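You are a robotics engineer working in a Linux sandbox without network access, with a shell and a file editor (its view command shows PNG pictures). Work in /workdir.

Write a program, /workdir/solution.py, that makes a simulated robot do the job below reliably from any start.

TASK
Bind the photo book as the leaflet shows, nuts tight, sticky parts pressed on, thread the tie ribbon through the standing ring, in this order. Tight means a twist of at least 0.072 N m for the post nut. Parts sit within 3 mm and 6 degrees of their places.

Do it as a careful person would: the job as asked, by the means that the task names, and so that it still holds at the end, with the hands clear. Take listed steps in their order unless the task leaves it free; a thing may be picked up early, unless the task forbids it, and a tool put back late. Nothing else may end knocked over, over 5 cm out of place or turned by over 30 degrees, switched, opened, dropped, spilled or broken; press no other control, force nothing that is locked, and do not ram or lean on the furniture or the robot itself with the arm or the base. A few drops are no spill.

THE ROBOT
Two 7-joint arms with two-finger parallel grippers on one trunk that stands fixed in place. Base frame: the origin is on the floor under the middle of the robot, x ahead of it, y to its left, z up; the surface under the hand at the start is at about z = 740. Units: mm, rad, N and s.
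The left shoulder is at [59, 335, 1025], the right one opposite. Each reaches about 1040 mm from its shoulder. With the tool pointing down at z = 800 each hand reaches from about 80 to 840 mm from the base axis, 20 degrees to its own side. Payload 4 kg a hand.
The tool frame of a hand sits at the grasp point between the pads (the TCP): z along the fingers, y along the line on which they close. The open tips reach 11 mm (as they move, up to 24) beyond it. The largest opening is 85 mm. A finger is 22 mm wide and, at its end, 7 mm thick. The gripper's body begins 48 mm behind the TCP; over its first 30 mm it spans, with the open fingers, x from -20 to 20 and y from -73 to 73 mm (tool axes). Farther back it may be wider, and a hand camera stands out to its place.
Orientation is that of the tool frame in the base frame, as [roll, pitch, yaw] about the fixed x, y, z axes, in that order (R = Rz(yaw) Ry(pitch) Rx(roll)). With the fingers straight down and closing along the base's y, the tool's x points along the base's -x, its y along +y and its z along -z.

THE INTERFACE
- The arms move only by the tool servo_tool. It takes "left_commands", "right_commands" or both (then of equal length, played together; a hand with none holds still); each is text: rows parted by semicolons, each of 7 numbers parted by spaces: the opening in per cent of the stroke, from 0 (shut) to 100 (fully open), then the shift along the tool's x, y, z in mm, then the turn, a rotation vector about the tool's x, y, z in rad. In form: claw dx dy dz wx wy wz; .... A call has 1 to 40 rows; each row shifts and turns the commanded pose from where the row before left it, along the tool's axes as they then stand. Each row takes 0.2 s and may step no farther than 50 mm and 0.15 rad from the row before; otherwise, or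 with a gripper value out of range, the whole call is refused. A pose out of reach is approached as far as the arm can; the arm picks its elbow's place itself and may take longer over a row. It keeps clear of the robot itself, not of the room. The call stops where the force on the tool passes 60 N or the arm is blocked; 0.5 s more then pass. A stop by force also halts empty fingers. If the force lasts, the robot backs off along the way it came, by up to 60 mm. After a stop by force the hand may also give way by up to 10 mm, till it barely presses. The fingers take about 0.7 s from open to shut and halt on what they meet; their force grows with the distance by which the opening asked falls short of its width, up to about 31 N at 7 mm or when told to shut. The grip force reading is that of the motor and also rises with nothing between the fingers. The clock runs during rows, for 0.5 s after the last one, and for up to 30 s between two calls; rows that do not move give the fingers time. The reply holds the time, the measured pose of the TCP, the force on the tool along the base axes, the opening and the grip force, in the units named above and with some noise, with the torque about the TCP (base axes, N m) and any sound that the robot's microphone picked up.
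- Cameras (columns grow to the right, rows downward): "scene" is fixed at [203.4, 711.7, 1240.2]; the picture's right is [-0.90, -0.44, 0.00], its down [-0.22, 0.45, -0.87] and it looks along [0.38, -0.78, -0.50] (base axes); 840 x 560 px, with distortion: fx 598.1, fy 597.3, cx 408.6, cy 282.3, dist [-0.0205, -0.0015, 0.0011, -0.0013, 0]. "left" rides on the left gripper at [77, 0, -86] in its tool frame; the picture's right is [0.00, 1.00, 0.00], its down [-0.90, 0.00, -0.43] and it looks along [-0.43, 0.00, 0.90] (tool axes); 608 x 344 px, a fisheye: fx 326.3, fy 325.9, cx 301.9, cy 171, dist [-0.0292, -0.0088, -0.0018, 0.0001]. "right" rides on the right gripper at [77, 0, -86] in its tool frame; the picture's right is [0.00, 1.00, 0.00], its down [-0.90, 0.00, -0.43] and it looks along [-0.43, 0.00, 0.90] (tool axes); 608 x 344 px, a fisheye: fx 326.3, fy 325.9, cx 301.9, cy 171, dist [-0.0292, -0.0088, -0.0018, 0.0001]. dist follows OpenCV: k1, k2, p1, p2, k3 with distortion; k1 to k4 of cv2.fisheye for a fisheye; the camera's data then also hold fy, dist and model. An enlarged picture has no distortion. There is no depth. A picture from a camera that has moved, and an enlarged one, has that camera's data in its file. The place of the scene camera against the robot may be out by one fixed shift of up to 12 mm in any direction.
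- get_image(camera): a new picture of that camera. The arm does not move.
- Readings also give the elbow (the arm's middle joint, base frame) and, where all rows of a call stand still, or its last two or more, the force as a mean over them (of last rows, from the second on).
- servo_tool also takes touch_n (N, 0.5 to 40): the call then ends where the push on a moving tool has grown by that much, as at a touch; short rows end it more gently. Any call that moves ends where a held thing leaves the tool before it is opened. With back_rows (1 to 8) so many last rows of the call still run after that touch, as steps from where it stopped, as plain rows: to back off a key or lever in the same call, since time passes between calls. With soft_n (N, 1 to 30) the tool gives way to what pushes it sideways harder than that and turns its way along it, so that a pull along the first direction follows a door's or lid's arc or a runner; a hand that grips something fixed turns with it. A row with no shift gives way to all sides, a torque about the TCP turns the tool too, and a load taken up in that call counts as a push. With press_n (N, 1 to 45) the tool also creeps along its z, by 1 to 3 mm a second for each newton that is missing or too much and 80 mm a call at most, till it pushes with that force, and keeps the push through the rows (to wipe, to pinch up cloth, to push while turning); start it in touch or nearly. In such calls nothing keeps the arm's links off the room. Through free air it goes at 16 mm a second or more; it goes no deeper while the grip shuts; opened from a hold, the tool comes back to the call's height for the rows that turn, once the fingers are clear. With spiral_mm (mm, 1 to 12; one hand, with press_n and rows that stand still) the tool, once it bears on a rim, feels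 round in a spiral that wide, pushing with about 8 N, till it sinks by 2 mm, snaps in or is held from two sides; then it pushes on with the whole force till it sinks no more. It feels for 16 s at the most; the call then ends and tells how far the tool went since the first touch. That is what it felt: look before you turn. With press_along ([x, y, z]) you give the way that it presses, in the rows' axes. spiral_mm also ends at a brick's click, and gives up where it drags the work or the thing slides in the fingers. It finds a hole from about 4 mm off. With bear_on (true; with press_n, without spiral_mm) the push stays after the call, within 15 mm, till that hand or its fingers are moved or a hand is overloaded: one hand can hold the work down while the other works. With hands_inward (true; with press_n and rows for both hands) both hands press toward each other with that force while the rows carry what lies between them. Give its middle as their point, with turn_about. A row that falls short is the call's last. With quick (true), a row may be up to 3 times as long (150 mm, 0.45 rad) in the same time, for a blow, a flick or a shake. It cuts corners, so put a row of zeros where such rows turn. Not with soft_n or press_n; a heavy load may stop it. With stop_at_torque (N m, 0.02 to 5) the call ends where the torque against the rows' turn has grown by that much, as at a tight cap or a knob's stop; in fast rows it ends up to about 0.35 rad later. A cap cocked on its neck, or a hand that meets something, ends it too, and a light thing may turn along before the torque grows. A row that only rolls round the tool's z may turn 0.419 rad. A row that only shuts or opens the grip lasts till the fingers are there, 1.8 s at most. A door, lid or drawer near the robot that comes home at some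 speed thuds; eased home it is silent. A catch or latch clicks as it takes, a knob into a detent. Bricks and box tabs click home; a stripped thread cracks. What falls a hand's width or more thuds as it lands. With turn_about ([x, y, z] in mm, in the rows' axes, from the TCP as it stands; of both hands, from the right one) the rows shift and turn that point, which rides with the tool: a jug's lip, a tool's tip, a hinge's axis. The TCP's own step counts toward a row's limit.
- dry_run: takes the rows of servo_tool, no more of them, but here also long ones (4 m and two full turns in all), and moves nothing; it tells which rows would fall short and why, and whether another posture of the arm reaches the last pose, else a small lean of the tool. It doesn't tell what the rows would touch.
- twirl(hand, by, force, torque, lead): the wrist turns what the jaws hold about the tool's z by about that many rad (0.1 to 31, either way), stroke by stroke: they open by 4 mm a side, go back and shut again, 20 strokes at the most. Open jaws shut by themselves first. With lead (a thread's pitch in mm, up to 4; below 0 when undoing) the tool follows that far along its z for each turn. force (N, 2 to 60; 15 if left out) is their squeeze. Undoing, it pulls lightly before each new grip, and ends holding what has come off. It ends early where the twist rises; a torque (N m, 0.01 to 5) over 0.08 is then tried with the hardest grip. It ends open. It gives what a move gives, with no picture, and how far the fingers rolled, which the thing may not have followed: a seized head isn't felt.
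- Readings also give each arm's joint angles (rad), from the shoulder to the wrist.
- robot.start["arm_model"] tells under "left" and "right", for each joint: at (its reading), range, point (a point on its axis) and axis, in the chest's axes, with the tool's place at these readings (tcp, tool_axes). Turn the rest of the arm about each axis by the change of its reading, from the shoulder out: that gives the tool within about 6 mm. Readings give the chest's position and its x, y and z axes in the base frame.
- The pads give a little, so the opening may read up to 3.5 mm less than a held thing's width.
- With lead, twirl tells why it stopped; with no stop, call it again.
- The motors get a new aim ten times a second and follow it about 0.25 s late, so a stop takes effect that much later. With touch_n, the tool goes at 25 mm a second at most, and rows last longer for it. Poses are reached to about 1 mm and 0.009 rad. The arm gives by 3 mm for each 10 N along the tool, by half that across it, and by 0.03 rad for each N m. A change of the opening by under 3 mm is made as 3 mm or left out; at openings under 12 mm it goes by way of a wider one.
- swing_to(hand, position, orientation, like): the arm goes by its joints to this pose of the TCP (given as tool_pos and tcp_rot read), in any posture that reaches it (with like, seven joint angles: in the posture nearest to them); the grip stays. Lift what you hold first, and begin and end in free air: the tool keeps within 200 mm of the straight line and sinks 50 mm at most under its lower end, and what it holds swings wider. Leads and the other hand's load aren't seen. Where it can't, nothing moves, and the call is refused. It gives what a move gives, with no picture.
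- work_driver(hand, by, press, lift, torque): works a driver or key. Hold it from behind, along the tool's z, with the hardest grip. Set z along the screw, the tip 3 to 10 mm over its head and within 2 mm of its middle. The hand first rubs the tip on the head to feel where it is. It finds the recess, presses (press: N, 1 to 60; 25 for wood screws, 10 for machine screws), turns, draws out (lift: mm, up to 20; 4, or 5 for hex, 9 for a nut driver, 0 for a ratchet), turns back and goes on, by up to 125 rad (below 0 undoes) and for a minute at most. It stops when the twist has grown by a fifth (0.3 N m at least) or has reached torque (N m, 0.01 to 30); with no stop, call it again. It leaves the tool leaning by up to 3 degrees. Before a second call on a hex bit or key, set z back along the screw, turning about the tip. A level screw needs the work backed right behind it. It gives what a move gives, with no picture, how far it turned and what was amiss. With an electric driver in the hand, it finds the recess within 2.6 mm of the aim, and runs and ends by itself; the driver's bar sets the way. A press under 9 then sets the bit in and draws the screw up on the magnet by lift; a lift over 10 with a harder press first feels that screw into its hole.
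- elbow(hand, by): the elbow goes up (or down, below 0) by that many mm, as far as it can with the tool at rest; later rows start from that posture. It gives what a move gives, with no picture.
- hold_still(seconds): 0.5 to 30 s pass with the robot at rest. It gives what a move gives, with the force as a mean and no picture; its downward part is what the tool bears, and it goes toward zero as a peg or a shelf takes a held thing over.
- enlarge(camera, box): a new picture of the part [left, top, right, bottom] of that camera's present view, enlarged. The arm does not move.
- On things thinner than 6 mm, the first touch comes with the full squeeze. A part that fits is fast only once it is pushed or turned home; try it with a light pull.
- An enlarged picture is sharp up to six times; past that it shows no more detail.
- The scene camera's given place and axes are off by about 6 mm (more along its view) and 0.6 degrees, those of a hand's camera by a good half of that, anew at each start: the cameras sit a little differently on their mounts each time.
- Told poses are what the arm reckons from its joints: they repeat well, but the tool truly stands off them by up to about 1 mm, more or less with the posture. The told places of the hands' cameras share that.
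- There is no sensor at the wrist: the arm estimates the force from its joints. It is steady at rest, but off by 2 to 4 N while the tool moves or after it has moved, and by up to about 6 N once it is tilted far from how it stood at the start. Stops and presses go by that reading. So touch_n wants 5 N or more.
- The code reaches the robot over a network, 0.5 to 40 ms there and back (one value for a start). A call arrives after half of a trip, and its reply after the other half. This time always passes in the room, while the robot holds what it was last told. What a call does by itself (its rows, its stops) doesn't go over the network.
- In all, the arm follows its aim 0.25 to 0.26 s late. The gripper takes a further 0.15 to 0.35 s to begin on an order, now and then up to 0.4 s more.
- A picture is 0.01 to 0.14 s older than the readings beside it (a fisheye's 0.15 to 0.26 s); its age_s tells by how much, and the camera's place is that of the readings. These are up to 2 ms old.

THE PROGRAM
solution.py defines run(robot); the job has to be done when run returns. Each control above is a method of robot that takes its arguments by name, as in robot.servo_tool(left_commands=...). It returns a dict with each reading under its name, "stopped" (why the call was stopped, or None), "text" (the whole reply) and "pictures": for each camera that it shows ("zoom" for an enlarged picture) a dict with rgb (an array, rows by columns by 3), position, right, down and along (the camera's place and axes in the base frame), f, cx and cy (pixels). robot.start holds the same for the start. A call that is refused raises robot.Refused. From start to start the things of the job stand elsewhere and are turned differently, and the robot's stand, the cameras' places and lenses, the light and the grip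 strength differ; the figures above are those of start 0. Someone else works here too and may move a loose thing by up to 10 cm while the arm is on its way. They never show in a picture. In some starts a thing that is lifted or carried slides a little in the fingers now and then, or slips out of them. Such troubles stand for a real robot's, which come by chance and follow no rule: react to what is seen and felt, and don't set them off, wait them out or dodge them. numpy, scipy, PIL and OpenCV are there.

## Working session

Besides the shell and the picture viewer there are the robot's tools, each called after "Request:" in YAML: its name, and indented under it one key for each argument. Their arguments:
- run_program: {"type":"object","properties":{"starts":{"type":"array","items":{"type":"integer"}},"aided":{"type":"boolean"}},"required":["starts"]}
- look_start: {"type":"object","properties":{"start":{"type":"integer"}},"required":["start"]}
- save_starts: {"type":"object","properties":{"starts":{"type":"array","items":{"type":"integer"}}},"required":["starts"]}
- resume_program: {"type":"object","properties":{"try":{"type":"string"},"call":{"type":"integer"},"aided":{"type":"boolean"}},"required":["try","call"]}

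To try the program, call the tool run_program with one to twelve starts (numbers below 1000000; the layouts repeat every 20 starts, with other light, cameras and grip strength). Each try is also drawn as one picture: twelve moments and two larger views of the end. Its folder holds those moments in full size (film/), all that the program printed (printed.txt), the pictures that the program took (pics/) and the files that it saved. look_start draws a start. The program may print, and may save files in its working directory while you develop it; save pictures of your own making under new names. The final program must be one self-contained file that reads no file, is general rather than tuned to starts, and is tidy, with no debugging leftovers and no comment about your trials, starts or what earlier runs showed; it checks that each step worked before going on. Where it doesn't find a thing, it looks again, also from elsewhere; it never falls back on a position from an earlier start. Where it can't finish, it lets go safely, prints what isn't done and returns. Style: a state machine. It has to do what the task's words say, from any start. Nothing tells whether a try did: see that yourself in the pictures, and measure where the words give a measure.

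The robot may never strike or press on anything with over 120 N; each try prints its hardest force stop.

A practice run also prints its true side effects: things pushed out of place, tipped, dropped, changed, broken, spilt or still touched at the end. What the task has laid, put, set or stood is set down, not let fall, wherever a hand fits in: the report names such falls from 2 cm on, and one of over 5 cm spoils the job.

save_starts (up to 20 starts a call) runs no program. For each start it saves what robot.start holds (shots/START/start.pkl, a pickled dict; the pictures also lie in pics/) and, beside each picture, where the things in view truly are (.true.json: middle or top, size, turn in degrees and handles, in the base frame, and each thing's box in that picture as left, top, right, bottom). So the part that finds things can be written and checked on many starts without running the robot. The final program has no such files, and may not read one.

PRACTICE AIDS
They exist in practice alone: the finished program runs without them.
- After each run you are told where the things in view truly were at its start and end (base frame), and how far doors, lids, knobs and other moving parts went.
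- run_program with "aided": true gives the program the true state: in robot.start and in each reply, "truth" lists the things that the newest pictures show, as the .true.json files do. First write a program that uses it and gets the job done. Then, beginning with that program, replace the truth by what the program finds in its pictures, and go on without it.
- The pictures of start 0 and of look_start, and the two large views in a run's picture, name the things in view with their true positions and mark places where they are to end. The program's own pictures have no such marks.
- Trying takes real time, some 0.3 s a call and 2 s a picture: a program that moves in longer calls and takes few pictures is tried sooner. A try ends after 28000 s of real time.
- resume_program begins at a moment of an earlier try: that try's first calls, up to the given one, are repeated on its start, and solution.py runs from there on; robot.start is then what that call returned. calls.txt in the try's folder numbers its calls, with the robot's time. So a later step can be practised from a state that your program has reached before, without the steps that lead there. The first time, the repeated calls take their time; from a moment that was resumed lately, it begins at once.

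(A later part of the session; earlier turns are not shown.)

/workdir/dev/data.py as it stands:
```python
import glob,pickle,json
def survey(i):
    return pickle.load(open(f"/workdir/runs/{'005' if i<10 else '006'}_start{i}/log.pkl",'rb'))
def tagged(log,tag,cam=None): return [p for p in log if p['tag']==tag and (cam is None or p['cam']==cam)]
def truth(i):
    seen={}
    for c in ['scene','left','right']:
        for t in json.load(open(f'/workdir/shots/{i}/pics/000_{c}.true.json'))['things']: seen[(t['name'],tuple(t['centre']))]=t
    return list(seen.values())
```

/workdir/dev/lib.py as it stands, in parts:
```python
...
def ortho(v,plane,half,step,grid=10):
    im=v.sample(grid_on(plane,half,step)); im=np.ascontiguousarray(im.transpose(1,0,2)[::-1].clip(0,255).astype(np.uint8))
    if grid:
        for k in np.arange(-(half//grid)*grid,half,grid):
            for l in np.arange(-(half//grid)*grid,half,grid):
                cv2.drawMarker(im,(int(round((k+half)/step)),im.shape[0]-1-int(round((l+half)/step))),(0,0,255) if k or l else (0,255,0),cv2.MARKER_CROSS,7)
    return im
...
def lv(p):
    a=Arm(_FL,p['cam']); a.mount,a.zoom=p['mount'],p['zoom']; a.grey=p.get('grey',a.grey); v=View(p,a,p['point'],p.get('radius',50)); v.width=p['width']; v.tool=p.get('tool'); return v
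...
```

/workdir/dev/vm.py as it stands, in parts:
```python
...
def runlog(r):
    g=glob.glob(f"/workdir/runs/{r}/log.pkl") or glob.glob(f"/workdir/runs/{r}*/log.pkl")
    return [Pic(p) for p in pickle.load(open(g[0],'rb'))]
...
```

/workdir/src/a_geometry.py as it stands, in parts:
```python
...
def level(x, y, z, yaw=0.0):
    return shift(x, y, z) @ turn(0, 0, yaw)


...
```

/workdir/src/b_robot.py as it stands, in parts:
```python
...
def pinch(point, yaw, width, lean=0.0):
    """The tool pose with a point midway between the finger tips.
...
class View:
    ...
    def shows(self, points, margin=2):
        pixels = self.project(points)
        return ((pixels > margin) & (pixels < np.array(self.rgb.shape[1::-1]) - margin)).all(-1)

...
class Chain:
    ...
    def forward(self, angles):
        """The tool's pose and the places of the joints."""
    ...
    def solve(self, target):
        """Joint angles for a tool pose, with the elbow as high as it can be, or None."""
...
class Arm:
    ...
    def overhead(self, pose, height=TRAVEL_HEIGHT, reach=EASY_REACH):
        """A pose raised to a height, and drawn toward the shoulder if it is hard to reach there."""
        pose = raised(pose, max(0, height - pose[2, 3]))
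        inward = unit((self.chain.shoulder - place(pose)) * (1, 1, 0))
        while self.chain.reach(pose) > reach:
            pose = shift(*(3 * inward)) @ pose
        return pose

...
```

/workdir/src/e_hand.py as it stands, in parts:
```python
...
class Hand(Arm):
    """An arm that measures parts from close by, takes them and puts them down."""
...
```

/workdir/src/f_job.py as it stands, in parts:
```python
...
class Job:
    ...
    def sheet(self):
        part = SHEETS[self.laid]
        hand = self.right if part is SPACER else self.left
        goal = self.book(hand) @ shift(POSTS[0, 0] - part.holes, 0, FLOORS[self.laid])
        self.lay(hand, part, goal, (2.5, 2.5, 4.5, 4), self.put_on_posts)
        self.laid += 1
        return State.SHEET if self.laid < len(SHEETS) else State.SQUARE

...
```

View /workdir/tmp/a.png

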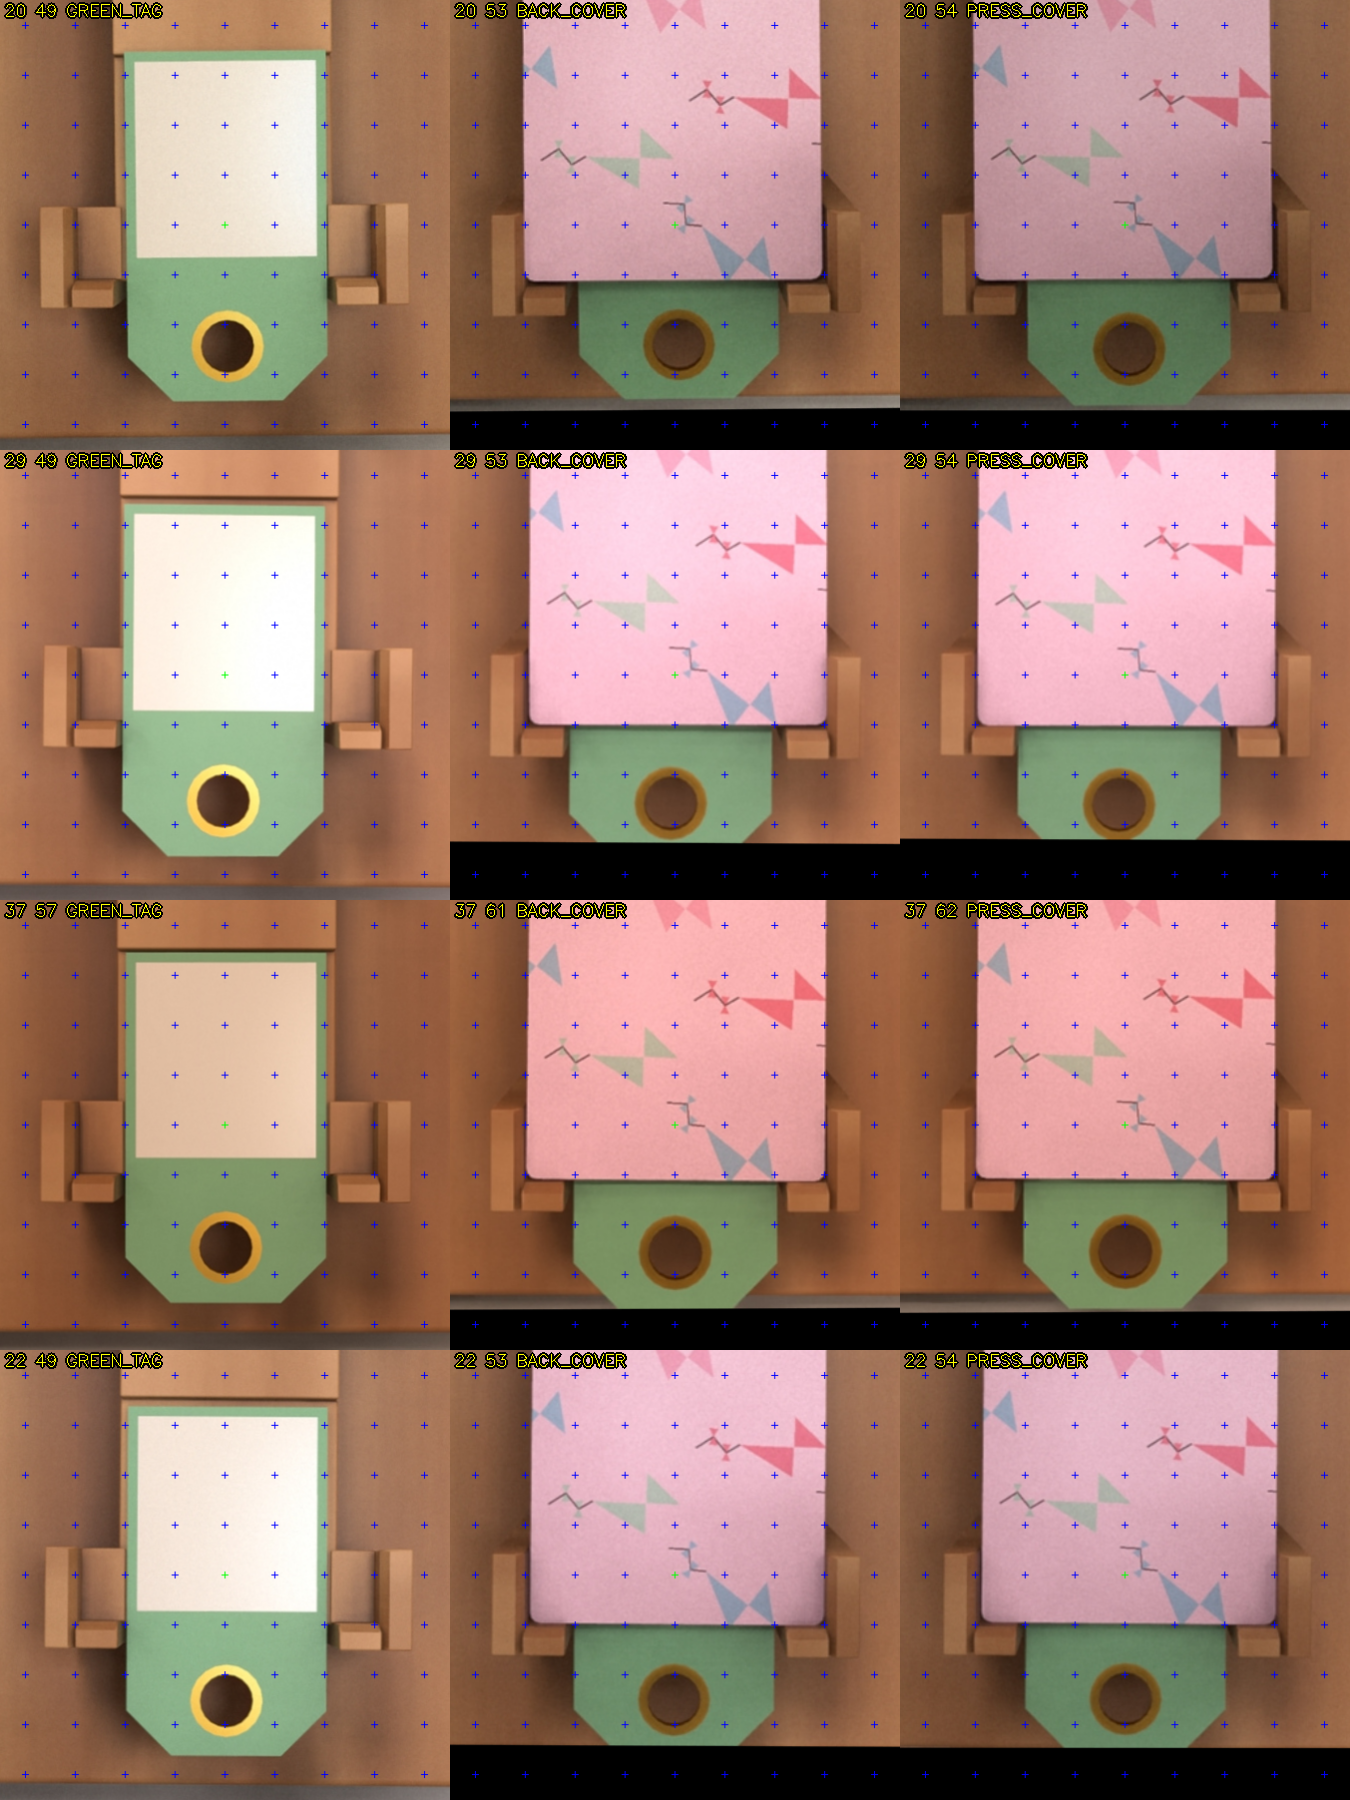

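```bash
cd /workdir; cat > tmp/g.py <<'E'
exec(open('/workdir/dev/lib.py').read())
ims=[];lab=[]
for s in (20,29):
    L=runlog(f'053_start{s}')
    ref=lv([p for p in L if p['state']=='BACK_COVER' and p['tag']=='measure_laid'][-1]).middle
    ids=[i for i,p in enumerate(L) if p['state'] not in('FIND_JIG','CALIBRATE','PARK_COVER','PARK_RING','PARK_NUT','GREEN_TAG') and p['tag'] in('measure_laid','check','inspect') and lv(p).shows(np.array([[ref[0],ref[1]-70,790]])).all()]
    print(s,[(i,L[i]['state'][:5]) for i in ids])
    ids=[ids[int(k)] for k in np.linspace(1,len(ids)-1,12)] if s==20 else [i for i in ids if i>100][:24:2]
    for i in ids:
        v=lv(L[i])
        ims.append(ortho(v,level(ref[0],ref[1]-55,790),40,0.25)); lab.append(f'{s} {i} {L[i]["state"]}')
sheet(ims,'tmp/a.png',6,300,lab)
E
python tmp/g.py; grep -E "^==" runs/053_start20/out.txt | tail -22; ls runs/053_start20 runs/053_start20/film
```

```text
20 [(53, 'BACK_'), (54, 'PRESS'), (55, 'PRESS'), (60, 'SHEET'), (67, 'SHEET'), (74, 'SHEET'), (81, 'SHEET'), (88, 'SHEET'), (96, 'SHEET'), (104, 'SHEET'), (111, 'SHEET'), (118, 'SHEET'), (119, 'SQUAR'), (130, 'HEART'), (138, 'WHITE'), (139, 'WHITE'), (141, 'RING'), (142, 'RING'), (143, 'RING'), (152, 'RIBBO'), (153, 'RIBBO')]
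29 [(53, 'BACK_'), (54, 'PRESS'), (55, 'PRESS'), (60, 'SHEET'), (68, 'SHEET'), (76, 'SHEET'), (84, 'SHEET'), (92, 'SHEET'), (100, 'SHEET'), (101, 'SQUAR'), (112, 'HEART'), (120, 'WHITE'), (121, 'WHITE'), (123, 'RING'), (124, 'RING'), (125, 'RING'), (142, 'RIBBO'), (143, 'RIBBO'), (144, 'RIBBO'), (145, 'RIBBO'), (159, 'RIBBO'), (160, 'RIBBO'), (174, 'RIBBO'), (175, 'RIBBO'), (184, 'RIBBO'), (185, 'RIBBO'), (186, 'RIBBO'), (187, 'RIBBO'), (207, 'RIBBO'), (208, 'RIBBO'), (219, 'RIBBO'), (220, 'RIBBO')]
== 10 SHEET call 376 t 691.2 pic 61 laid 1 fail 0 18:55:22
== 11 SHEET call 405 t 730.7 pic 65 laid 2 fail 0 18:55:58
== 12 SHEET call 422 t 753.7 pic 67 laid 2 fail 1 18:56:14
== 13 SHEET call 469 t 839.5 pic 75 laid 3 fail 0 18:57:24
== 14 SHEET call 499 t 879.5 pic 79 laid 4 fail 0 18:58:03
== 15 SHEET call 515 t 901.0 pic 81 laid 4 fail 1 18:58:18
== 16 SHEET call 562 t 985.3 pic 89 laid 5 fail 0 18:59:28
== 17 SHEET call 592 t 1025.2 pic 93 laid 6 fail 0 19:00:05
== 18 SHEET call 621 t 1064.3 pic 97 laid 7 fail 0 19:00:40
== 19 SHEET call 650 t 1103.8 pic 101 laid 8 fail 0 19:01:20
== 20 SHEET call 679 t 1144.2 pic 105 laid 9 fail 0 19:01:56
== 21 SHEET call 709 t 1185.6 pic 109 laid 10 fail 0 19:02:40
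== 22 SHEET call 725 t 1207.6 pic 111 laid 10 fail 1 19:02:56
== 23 SQUARE call 772 t 1292.5 pic 119 laid 11 fail 0 19:04:09
== 24 SET_NUT call 789 t 1315.3 pic 120 laid 11 fail 0 19:04:36
== 25 TIGHTEN_NUT call 806 t 1341.7 pic 122 laid 11 fail 0 19:05:01
== 26 SET_NUT call 831 t 1576.7 pic 125 laid 11 fail 0 19:11:03
== 27 TIGHTEN_NUT call 846 t 1597.4 pic 127 laid 11 fail 0 19:11:23
== 28 HEART call 871 t 1832.5 pic 130 laid 11 fail 0 19:16:13
== 29 WHITE_TAG call 923 t 1905.1 pic 135 laid 11 fail 0 19:17:22
== 30 RING call 971 t 1968.8 pic 140 laid 11 fail 0 19:18:26
== 31 RIBBON call 1016 t 2045.9 pic 144 laid 11 fail 0 20:07:44
runs/053_start20:
calls.txt
film
film.png
log.pkl
out.txt
pics
printed.txt
snaps.pkl
solution.py

runs/053_start20/film:
00_0s.png
01_56s.png
02_105s.png
03_191s.png
04_309s.png
05_489s.png
06_754s.png
07_935s.png
08_1151s.png
09_1453s.png
10_1837s.png
11_2155s.png
```

View /workdir/tmp/a.png

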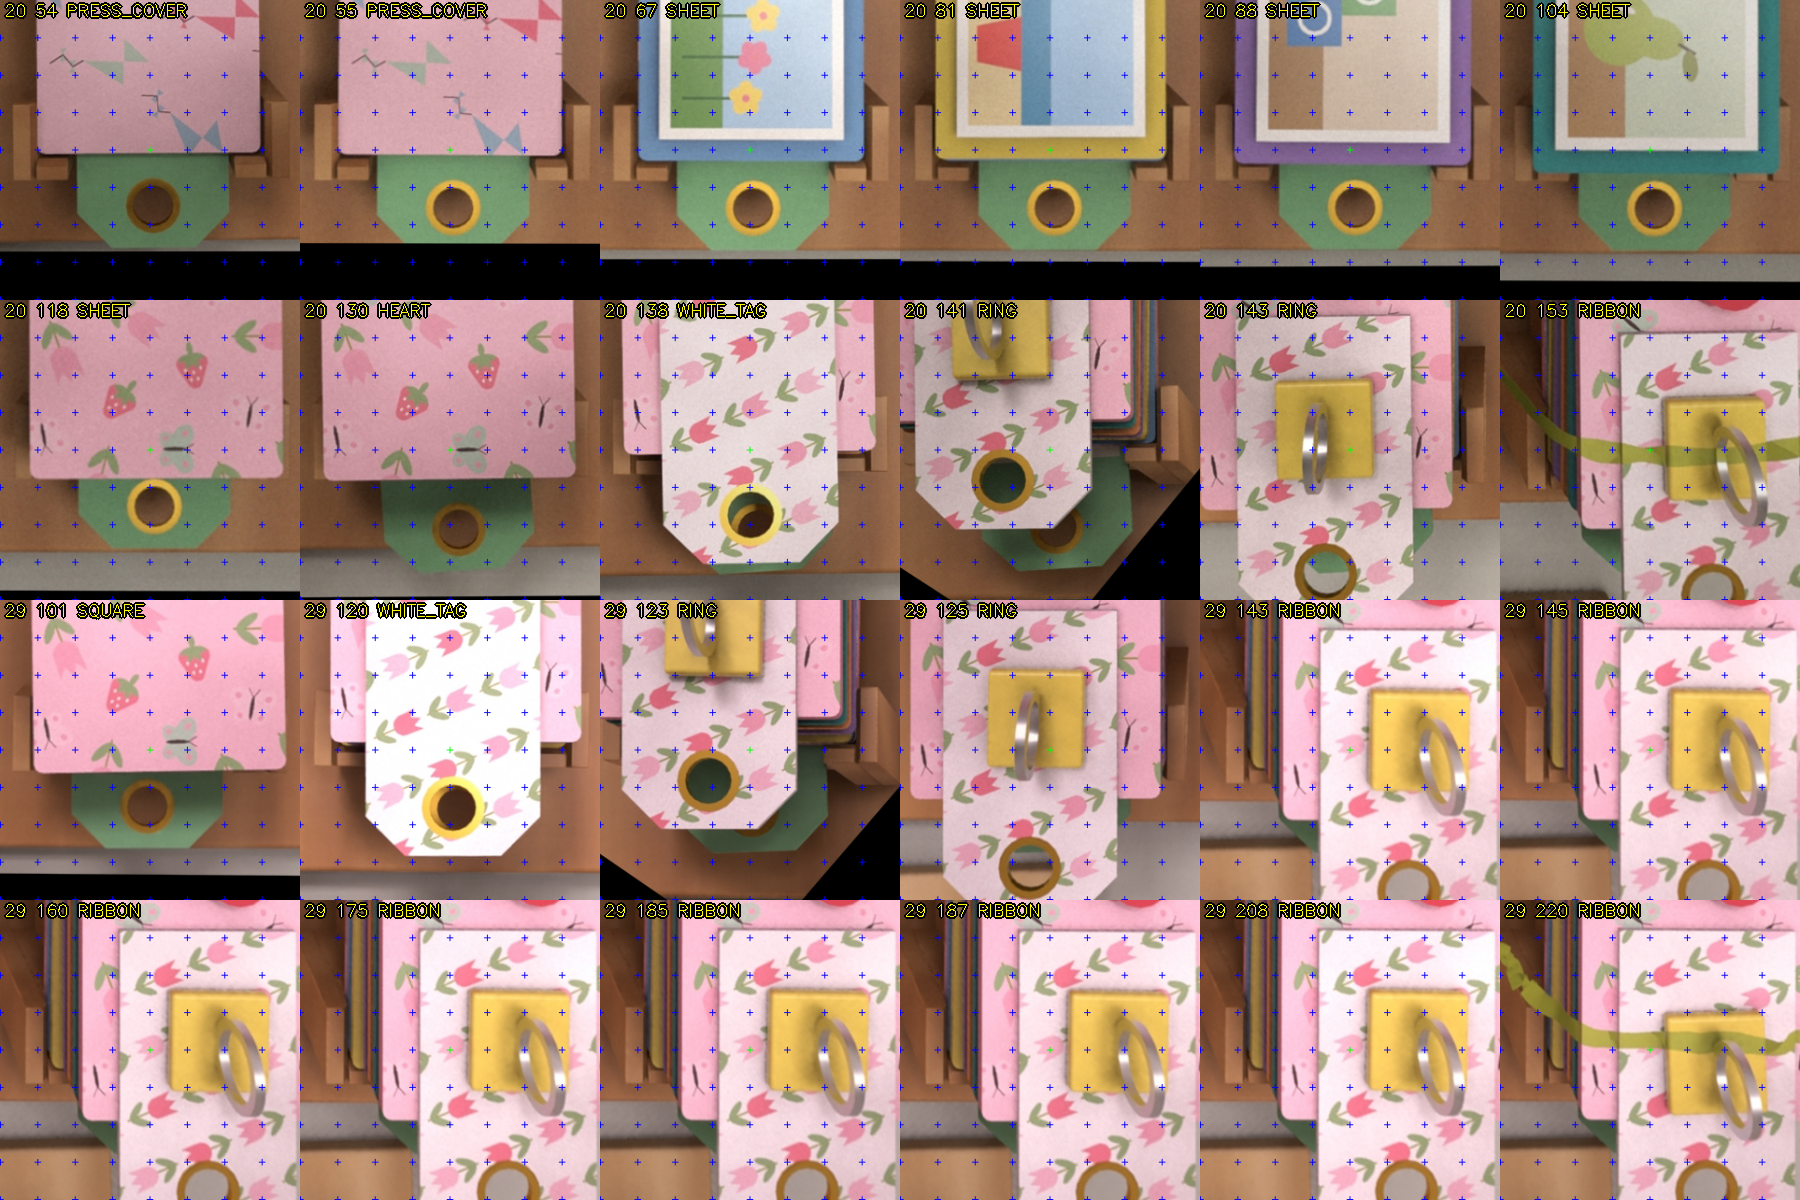

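```bash
cd /workdir; cat > tmp/g.py <<'E'
exec(open('/workdir/dev/lib.py').read())
ims=[];lab=[]
rows=[]
for s in (20,29,22,25,28,37,54):
    L=runlog(f'053_start{s}')
    ref=lv([p for p in L if p['state']=='BACK_COVER' and p['tag']=='measure_laid'][-1]).middle
    ids=[[i for i,p in enumerate(L) if p['state']==st and p['tag']=='measure_laid'][k] for st,k in (('PRESS_COVER',0),('SHEET',-1),('SQUARE',-1),('HEART',0))]
    rows.append([(ortho(lv(L[i]),level(ref[0],ref[1]-65,790),30,0.25),f'{s} {i} {L[i]["state"][:6]}') for i in ids])
ims=[r[k][0] for k in range(4) for r in rows]; lab=[r[k][1] for k in range(4) for r in rows]
sheet(ims,'tmp/a.png',7,250,lab)
E
python tmp/g.py; awk '/^== .* SQUARE/{p=1} /^== .* WHITE_TAG/{p=0} p' runs/053_start20/out.txt | cut -c1-175 | sed 's/|.*//'
```

```text
== 23 SQUARE call 772 t 1292.5 pic 119 laid 11 fail 0 19:04:09
    jaws right t 1307.8 19:04:29 [534.  -66.7 821.3] F [0.4, -1.6, -0.2] w 58.4 g 17.3
    jaws right t 1309.6 19:04:32 [534.  -66.7 821.3] F [0.3, -1.4, -0.2] w 72.5 g 0.1
    fit [119] measure_laid/in_place 0.92 [533.6 -42.3 819. ] rpy [ -0.   -0.7 -89.2] 
    off [-0.7 -0.4  0.6] rpy [-0.  -0.7  0. ]
== 24 SET_NUT call 789 t 1315.3 pic 120 laid 11 fail 0 19:04:36
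    jaws left t 1329.2 19:04:46 [ 406.7 -123.5  778.2] F [-0.3, 0.5, -0.5] w 14.7 g 19.5
    fit [121] regauge/onto_posts 0.96 [552.9 -26.9 834.5] rpy [  0.1   0.2 -90. ] 
    fit [121] regauge/onto_posts 0.96 [552.9 -27.  834.5] rpy [  0.1   0.2 -90. ] 
    fit [121] measure_posts/onto_posts 0.88 [534.2 -42.9 790.6] rpy [  0.    0.  -90.2] 
== 25 TIGHTEN_NUT call 806 t 1341.7 pic 122 laid 11 fail 0 19:05:01
    twirl 7.505 [555.1, -1.3, 850.3] [-1.3, -0.5, -0.1] [0.09, 0.02, -0.09] 23.9
    twirl 7.505 [553.6, -0.7, 850.7] [-1.0, -0.5, -1.3] [0.06, -0.03, -0.22] 23.5
    twirl 7.505 [554.7, 0.4, 851.8] [-0.6, 0.1, -0.6] [0.0, 0.14, -0.16] 22.9
    twirl 7.505 [553.9, 0.3, 847.9] [-0.6, 0.2, -1.7] [-0.05, 0.22, -0.04] 22.5
    twirl 7.505 [554.2, 0.6, 847.5] [-0.7, 0.8, -0.3] [-0.05, -0.1, -0.13] 22.5
    STOP tighten_nut the twist at the wrist rose to the torque asked for [553.5, 0.7, 849.7] [-0.9, 1.1, -0.1]
    twirl 0.489 [553.5, 0.7, 849.7] [-0.9, 1.1, -0.1] [0.0, -0.09, -0.24] 22.9
    fit [122, 123, 124] upright_nut/nut_on_post 0.86 [553.1   0.4 821.5] rpy [ -0.    0.  -90.2] 
== 26 SET_NUT call 831 t 1576.7 pic 125 laid 11 fail 0 19:11:03
    jaws left t 1585.5 19:11:11 [ 455.1 -124.3  778. ] F [-0.3, 0.8, 0.5] w 14.7 g 19.1
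    fit [126] regauge/onto_posts 0.96 [515.7 -26.9 834.8] rpy [ -0.   -0.2 -89.9] 
    fit [126] regauge/onto_posts 0.96 [515.7 -26.9 834.9] rpy [ -0.   -0.2 -89.9] 
    fit [126] measure_posts/onto_posts 0.91 [534.3 -44.  790.6] rpy [  0.    0.  -90.2] 
== 27 TIGHTEN_NUT call 846 t 1597.4 pic 127 laid 11 fail 0 19:11:23
    twirl 7.505 [515.6, -0.6, 850.9] [-1.1, 0.5, -0.2] [-0.06, -0.02, -0.17] 23.9
    twirl 7.505 [515.9, -0.5, 851.3] [0.3, -0.2, -0.9] [0.2, 0.16, -0.12] 23.9
    twirl 7.505 [517.1, -0.2, 850.1] [-1.3, 0.7, 0.1] [-0.12, -0.01, -0.06] 23.9
    twirl 7.505 [516.2, -0.7, 849.9] [0.3, 0.2, -0.1] [0.15, 0.26, -0.18] 23.9
    twirl 7.505 [516.5, -0.5, 847.8] [0.2, 0.8, -0.6] [-0.11, 0.25, -0.27] 23.9
    STOP tighten_nut the twist at the wrist rose to the torque asked for [515.2, -1.3, 847.9] [-1.0, 0.3, -1.0]
    twirl 0.733 [515.2, -1.3, 847.9] [-1.0, 0.3, -1.0] [0.13, 0.17, -0.22] 23.9
    fit [127, 128, 129] upright_nut/nut_on_post 0.71 [514.9  -0.5 821.3] rpy [  0.    0.  -90.2] 
== 28 HEART call 871 t 1832.5 pic 130 laid 11 fail 0 19:16:13
    fit [130] measure_laid/in_place 0.74 [533.2 -42.8 818.1] rpy [ -0.   -0.1 -89.1] 
    off [-0.2 -0.9 -0.4] rpy [-0.  -0.1  0.1]
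    fit [131] inspect/find 0.97 [ 349.2 -297.1  753.2] rpy [  0.    0.  -88.8] 
    fit [132] confirm/take 1.00 [ 349.6 -297.7  753.2] rpy [  0.   -0.  -89.4] 
    jaws right t 1857.1 19:16:32 [ 349.9 -297.7  777.8] F [-0.3, -0.3, 0.5] w 25.6 g 17.9
    jaws right t 1871.5 19:16:44 [533.1 -32.  846.9] F [0.5, -0.1, 1.1] w 31.5 g 0.0
    fit [133] measure_laid/in_place 0.98 [532.  -31.1 820.6] rpy [ -0.   -0.  -88.5] 
    off [-0.7 -1.  -0.5] rpy [-0.  -0.   0.7]
    STOP play/go/lower/push touch [533.9, -30.8, 848.8] [0.2, 0.1, 0.4]
    push right t 1899.8 19:17:17 [534.  -30.7 848.8] F [0.3, 0.3, 0.4] w 0.0 g 16.2
    fit [134] measure_laid/in_place 0.99 [531.9 -31.  820.4] rpy [ -0.   -0.  -88.4] 
    off [-0.8 -1.1 -0.7] rpy [-0.  -0.   0.8]
```

View /workdir/tmp/a.png

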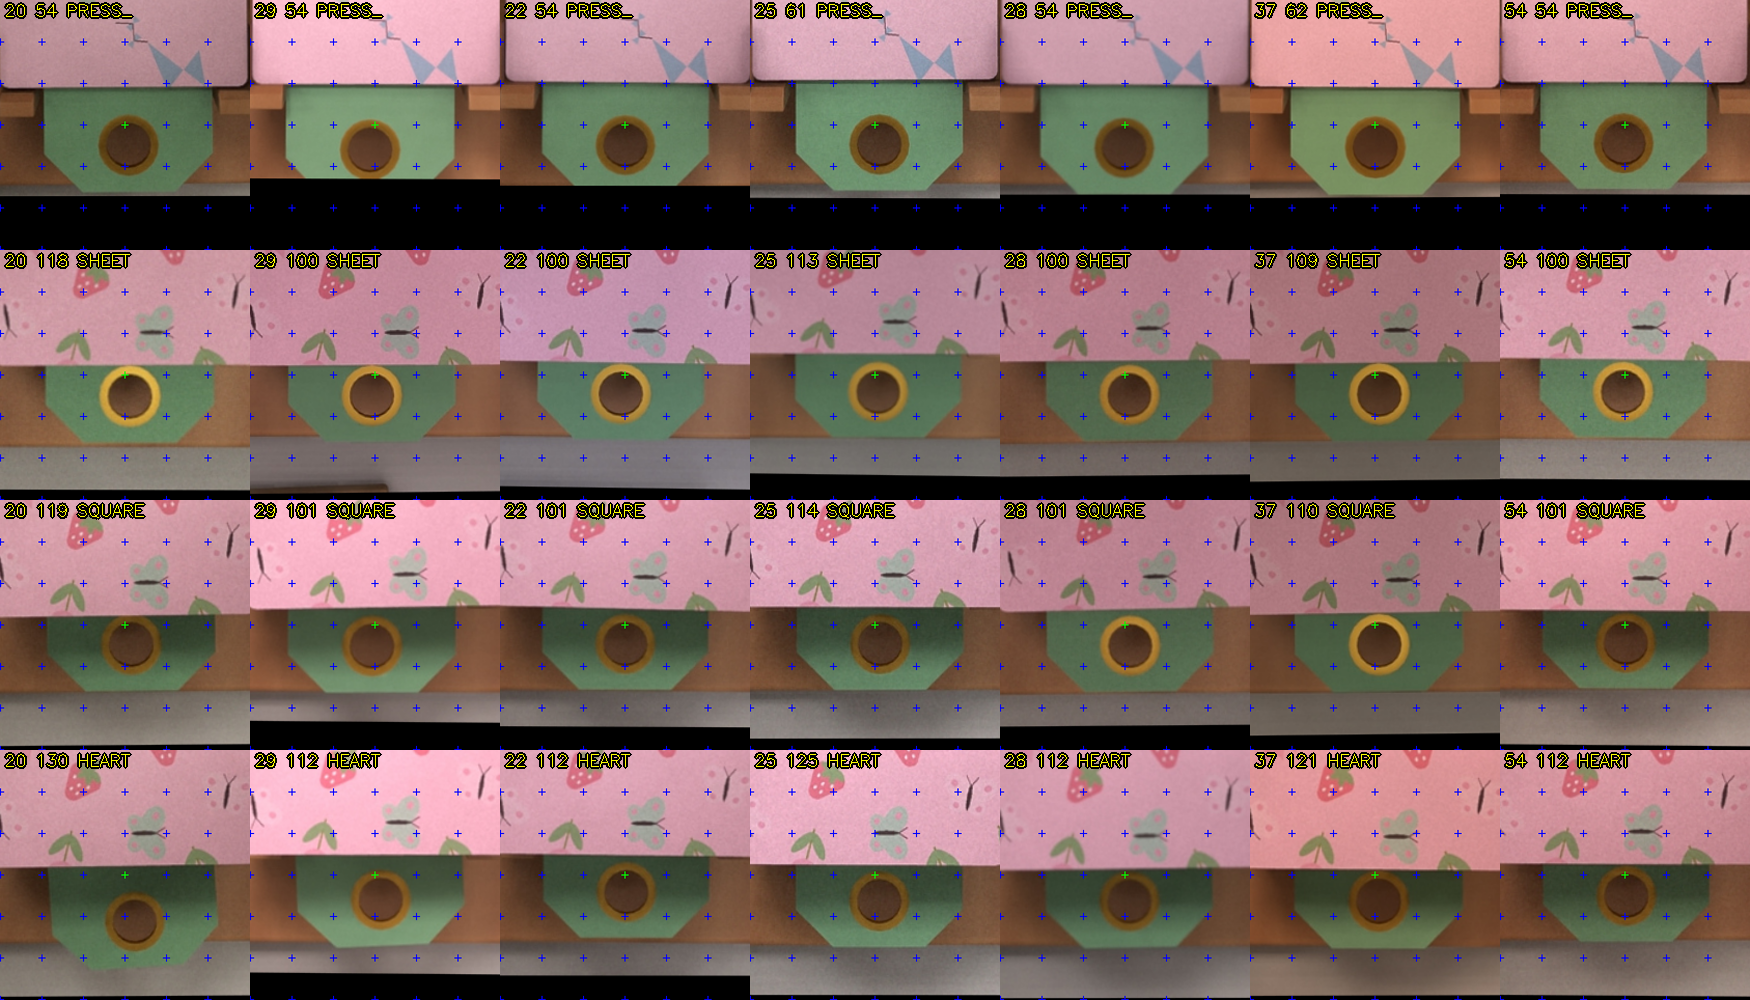

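```bash
cd /workdir; awk '/^== .* HEART/{p=1} p' runs/053_start54/out.txt | cut -c1-150 | sed 's/|.*//' | head -14; awk '/^== .* PARK_NUT/{p=1} p' runs/053_start52/out.txt | cut -c1-150 | head -24; cat > tmp/r.py <<'E'
exec(open('/workdir/dev/lib.py').read())
h=Hand(_FL,'right'); h.wall=-94-600
print(h.chain.limits, h.chain.shoulder)
for p,w in (((315,-359,754),26),((315,-282,754),40),((284,-417,750),15)):
  for yaw in range(-300,31,30):
    pose=pinch(p,math.radians(yaw),w)
    out=[]
    for q in (pose,h.overhead(pose)):
        a=h.chain.solve(q); out.append(None if a is None else (a.round(2), h.chain.forward(a)[1][:,1].min().round()))
    print(p,yaw,out)
E
python tmp/r.py
```

```text
== 25 HEART call 769 t 1653.2 pic 112 laid 11 fail 0 19:13:53
    fit [112] measure_laid/in_place 0.72 [484.2 -93.5 818.4] rpy [ -0.1  -0.2 -90.2] 
    off [-1.3 -0.6  1. ] rpy [-0.1 -0.2  0.2]
    fit [113] inspect/find 0.96 [ 314.9 -358.7  753.6] rpy [  0.    0.  -90.2] 
While sticking on the heart: the heart lies out of reach.
    jaws right t 1667.5 19:14:04 [ 314.3 -390.9  843.4] F [-1.5, -1.0, 0.3] w 85.3 g 0.1
== 26 HEART call 780 t 1669.3 pic 114 laid 11 fail 1 19:14:05
    fit [114] measure_laid/in_place 0.20 [489.7 -86.2 821.3] rpy [ -0.   -0.  -91.9] 
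    fit [116] inspect/find 0.97 [ 315.  -359.1  753.7] rpy [  0.    0.  -90.2] 
    fit [117, 118, 119] measure_flat/inspect 0.95 [ 315.2 -358.6  754.5] rpy [  1.7   0.2 -90.3] 
While sticking on the heart: the heart lies out of reach.
    jaws right t 1725.2 19:14:43 [ 323.2 -341.2  871.3] F [-0.9, 0.3, -1.3] w 85.3 g 0.0
== 27 HEART call 809 t 1726.9 pic 120 laid 11 fail 2 19:14:44
    fit [120] measure_laid/in_place 0.25 [489.2 -85.5 821.2] rpy [ -0.1   0.1 -94.4] 
== 4 PARK_NUT call 151 t 283.5 pic 28 laid 0 fail 0 18:49:54
    body [29, 30, 31] measure_nut/inspect 1.00 [ 348.8 -342.5  746.3] rpy [ 1.8  0.9 92.3] tilt 2 0.4s
    fit [29, 30, 31] upright_nut/measure_nut 1.00 [ 349.  -342.3  746.5] rpy [ 0. -0. -0.] | moved [0.  0.1 0.2] rpy [ 0. -0. -0.]
    hind [29, 30, 31] best 0 [0. 0. 0. 0. 0. 0.] 1.5s
    jaws right t 340.3 18:50:35 [ 349.3 -342.2  771.8] F [1.9, -0.9, 1.0] w 14.9 g 18.5
    STOP play/go/lower/set_down touch [357.2, -124.5, 777.8] [1.3, -2.1, 0.4]
    jaws right t 351.9 18:50:45 [ 357.2 -124.5  777.8] F [1.4, -1.9, 0.1] w 25.1 g 0.0
    body [33, 34, 35] measure_nut/inspect 1.00 [ 356.9 -124.7  752.3] rpy [-2.1  1.7  0. ] tilt 3 0.4s
    fit [33, 34, 35] upright_nut/measure_nut 1.00 [ 357.1 -124.4  752.4] rpy [ 0. -0. -0.] | moved [0.1 0.  0.5] rpy [ 0. -0. -0.]
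== 5 PARK_NUT call 200 t 388.7 pic 36 laid 0 fail 0 18:51:10
    body [37, 38, 39] measure_nut/inspect 1.00 [ 283.9 -417.2  743.7] rpy [  21.2   17.1 -120. ] tilt 27 0.5s
    hind [37, 38, 39] best 0 [0.] 1.6s
While laying out the nuts: the nut lies out of reach.
    jaws right t 434.1 18:51:43 [ 294.4 -397.4  868.7] F [1.3, -0.8, 1.2] w 84.8 g 0.1
== 6 PARK_NUT call 222 t 435.8 pic 40 laid 0 fail 1 18:51:43
    body [41, 42, 43] measure_nut/inspect 1.00 [ 283.8 -417.1  743.5] rpy [ 25.2   3.8 -88.7] tilt 25 0.4s
    hind [41, 42, 43] best 0 [0.] 1.1s
While laying out the nuts: the nut lies out of reach.
    jaws right t 476.9 18:52:12 [ 293.5 -397.6  868.8] F [1.8, -0.8, 2.3] w 84.8 g 0.1
== 7 PARK_NUT call 244 t 478.6 pic 44 laid 0 fail 2 18:52:13
    body [45, 46, 47] measure_nut/inspect 1.00 [ 283.9 -417.1  743.8] rpy [  21.6   16.  -116.2] tilt 27 0.4s
    hind [45, 46, 47] best 0 [0.] 1.4s
While laying out the nuts: the nut lies out of reach.
    jaws right t 520.2 18:52:41 [ 293.2 -398.2  869.4] F [-0.1, -1.7, 2.9] w 84.8 g 0.2
[[-2.9  -2.05 -2.9   0.18 -2.9  -1.89 -2.9 ]
 [ 2.93  2.08  2.93  2.41  2.93  1.92  2.93]] [  63.1 -334.2 1024.8]
(315, -359, 754) -300 [None, (array([-0.12,  0.07, -0.  ,  2.26,  0.  ,  0.82, -1.98]), np.float64(-359.0))]
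(315, -359, 754) -270 [None, (array([-0.12,  0.07,  0.  ,  2.26,  0.  ,  0.82, -1.45]), np.float64(-359.0))]
(315, -359, 754) -240 [None, (array([-0.12,  0.07,  0.  ,  2.26,  0.  ,  0.82, -0.93]), np.float64(-359.0))]
(315, -359, 754) -210 [None, (array([-0.12,  0.07, -0.  ,  2.26,  0.  ,  0.82, -0.4 ]), np.float64(-359.0))]
(315, -359, 754) -180 [None, (array([-0.12,  0.07,  0.  ,  2.26,  0.  ,  0.82,  0.12]), np.float64(-359.0))]
(315, -359, 754) -150 [None, (array([-0.12,  0.07,  0.  ,  2.26,  0.  ,  0.82,  0.64]), np.float64(-359.0))]
(315, -359, 754) -120 [None, (array([-0.12,  0.07, -0.  ,  2.26,  0.  ,  0.82,  1.17]), np.float64(-359.0))]
(315, -359, 754) -90 [None, (array([-0.12,  0.07, -0.  ,  2.26,  0.  ,  0.82,  1.69]), np.float64(-359.0))]
(315, -359, 754) -60 [None, (array([-0.12,  0.07, -0.  ,  2.26,  0.  ,  0.82,  2.21]), np.float64(-359.0))]
(315, -359, 754) -30 [None, (array([-0.12,  0.07,  0.  ,  2.26,  0.  ,  0.82,  2.74]), np.float64(-359.0))]
(315, -359, 754) 0 [None, None]
(315, -359, 754) 30 [None, (array([-0.12,  0.07, -0.  ,  2.26,  0.  ,  0.82, -2.5 ]), np.float64(-359.0))]
(315, -282, 754) -300 [None, (array([ 0.18,  0.07,  0.  ,  2.25,  0.  ,  0.82, -2.28]), np.float64(-339.0))]
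(315, -282, 754) -270 [None, (array([ 0.18,  0.07, -0.  ,  2.25,  0.  ,  0.82, -1.75]), np.float64(-339.0))]
(315, -282, 754) -240 [None, (array([ 0.18,  0.07, -0.  ,  2.25,  0.  ,  0.82, -1.23]), np.float64(-339.0))]
(315, -282, 754) -210 [None, (array([ 0.18,  0.07,  0.  ,  2.25,  0.  ,  0.82, -0.7 ]), np.float64(-339.0))]
(315, -282, 754) -180 [None, (array([ 0.18,  0.07,  0.  ,  2.25,  0.  ,  0.82, -0.18]), np.float64(-339.0))]
(315, -282, 754) -150 [None, (array([ 0.18,  0.07, -0.  ,  2.25,  0.  ,  0.82,  0.34]), np.float64(-339.0))]
(315, -282, 754) -120 [None, (array([ 0.18,  0.07, -0.  ,  2.25,  0.  ,  0.82,  0.87]), np.float64(-339.0))]
(315, -282, 754) -90 [None, (array([ 0.18,  0.07, -0.  ,  2.25,  0.  ,  0.82,  1.39]), np.float64(-339.0))]
(315, -282, 754) -60 [None, (array([0.18, 0.07, 0.  , 2.25, 0.  , 0.82, 1.91]), np.float64(-339.0))]
(315, -282, 754) -30 [None, (array([0.18, 0.07, 0.  , 2.25, 0.  , 0.82, 2.44]), np.float64(-339.0))]
(315, -282, 754) 0 [None, (array([-0.01,  0.08, -0.2 ,  2.25,  0.02,  0.82,  2.93]), np.float64(-342.0))]
(315, -282, 754) 30 [None, (array([ 0.18,  0.07,  0.  ,  2.25,  0.  ,  0.82, -2.8 ]), np.float64(-339.0))]
(284, -417, 750) -300 [None, (array([-0.38,  0.03, -0.  ,  2.3 ,  0.  ,  0.81, -1.72]), np.float64(-417.0))]
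(284, -417, 750) -270 [None, (array([-0.38,  0.03, -0.  ,  2.3 ,  0.  ,  0.81, -1.19]), np.float64(-417.0))]
(284, -417, 750) -240 [None, (array([-0.38,  0.03, -0.  ,  2.3 ,  0.  ,  0.81, -0.67]), np.float64(-417.0))]
(284, -417, 750) -210 [None, (array([-0.38,  0.03,  0.  ,  2.3 ,  0.  ,  0.81, -0.15]), np.float64(-417.0))]
(284, -417, 750) -180 [None, (array([-0.38,  0.03, -0.  ,  2.3 ,  0.  ,  0.81,  0.38]), np.float64(-417.0))]
(284, -417, 750) -150 [None, (array([-0.38,  0.03, -0.  ,  2.3 ,  0.  ,  0.81,  0.9 ]), np.float64(-417.0))]
(284, -417, 750) -120 [None, (array([-0.38,  0.03, -0.  ,  2.3 ,  0.  ,  0.81,  1.42]), np.float64(-417.0))]
(284, -417, 750) -90 [None, (array([-0.38,  0.03, -0.  ,  2.3 ,  0.  ,  0.81,  1.95]), np.float64(-417.0))]
(284, -417, 750) -60 [None, (array([-0.38,  0.03, -0.  ,  2.3 ,  0.  ,  0.81,  2.47]), np.float64(-417.0))]
(284, -417, 750) -30 [None, (array([-1.04,  0.06, -0.69,  2.28,  0.05,  0.81,  2.93]), np.float64(-417.0))]
(284, -417, 750) 0 [None, (array([-0.38,  0.03, -0.  ,  2.3 ,  0.  ,  0.81, -2.77]), np.float64(-417.0))]
(284, -417, 750) 30 [None, (array([-0.38,  0.03, -0.  ,  2.3 ,  0.  ,  0.81, -2.24]), np.float64(-417.0))]
```

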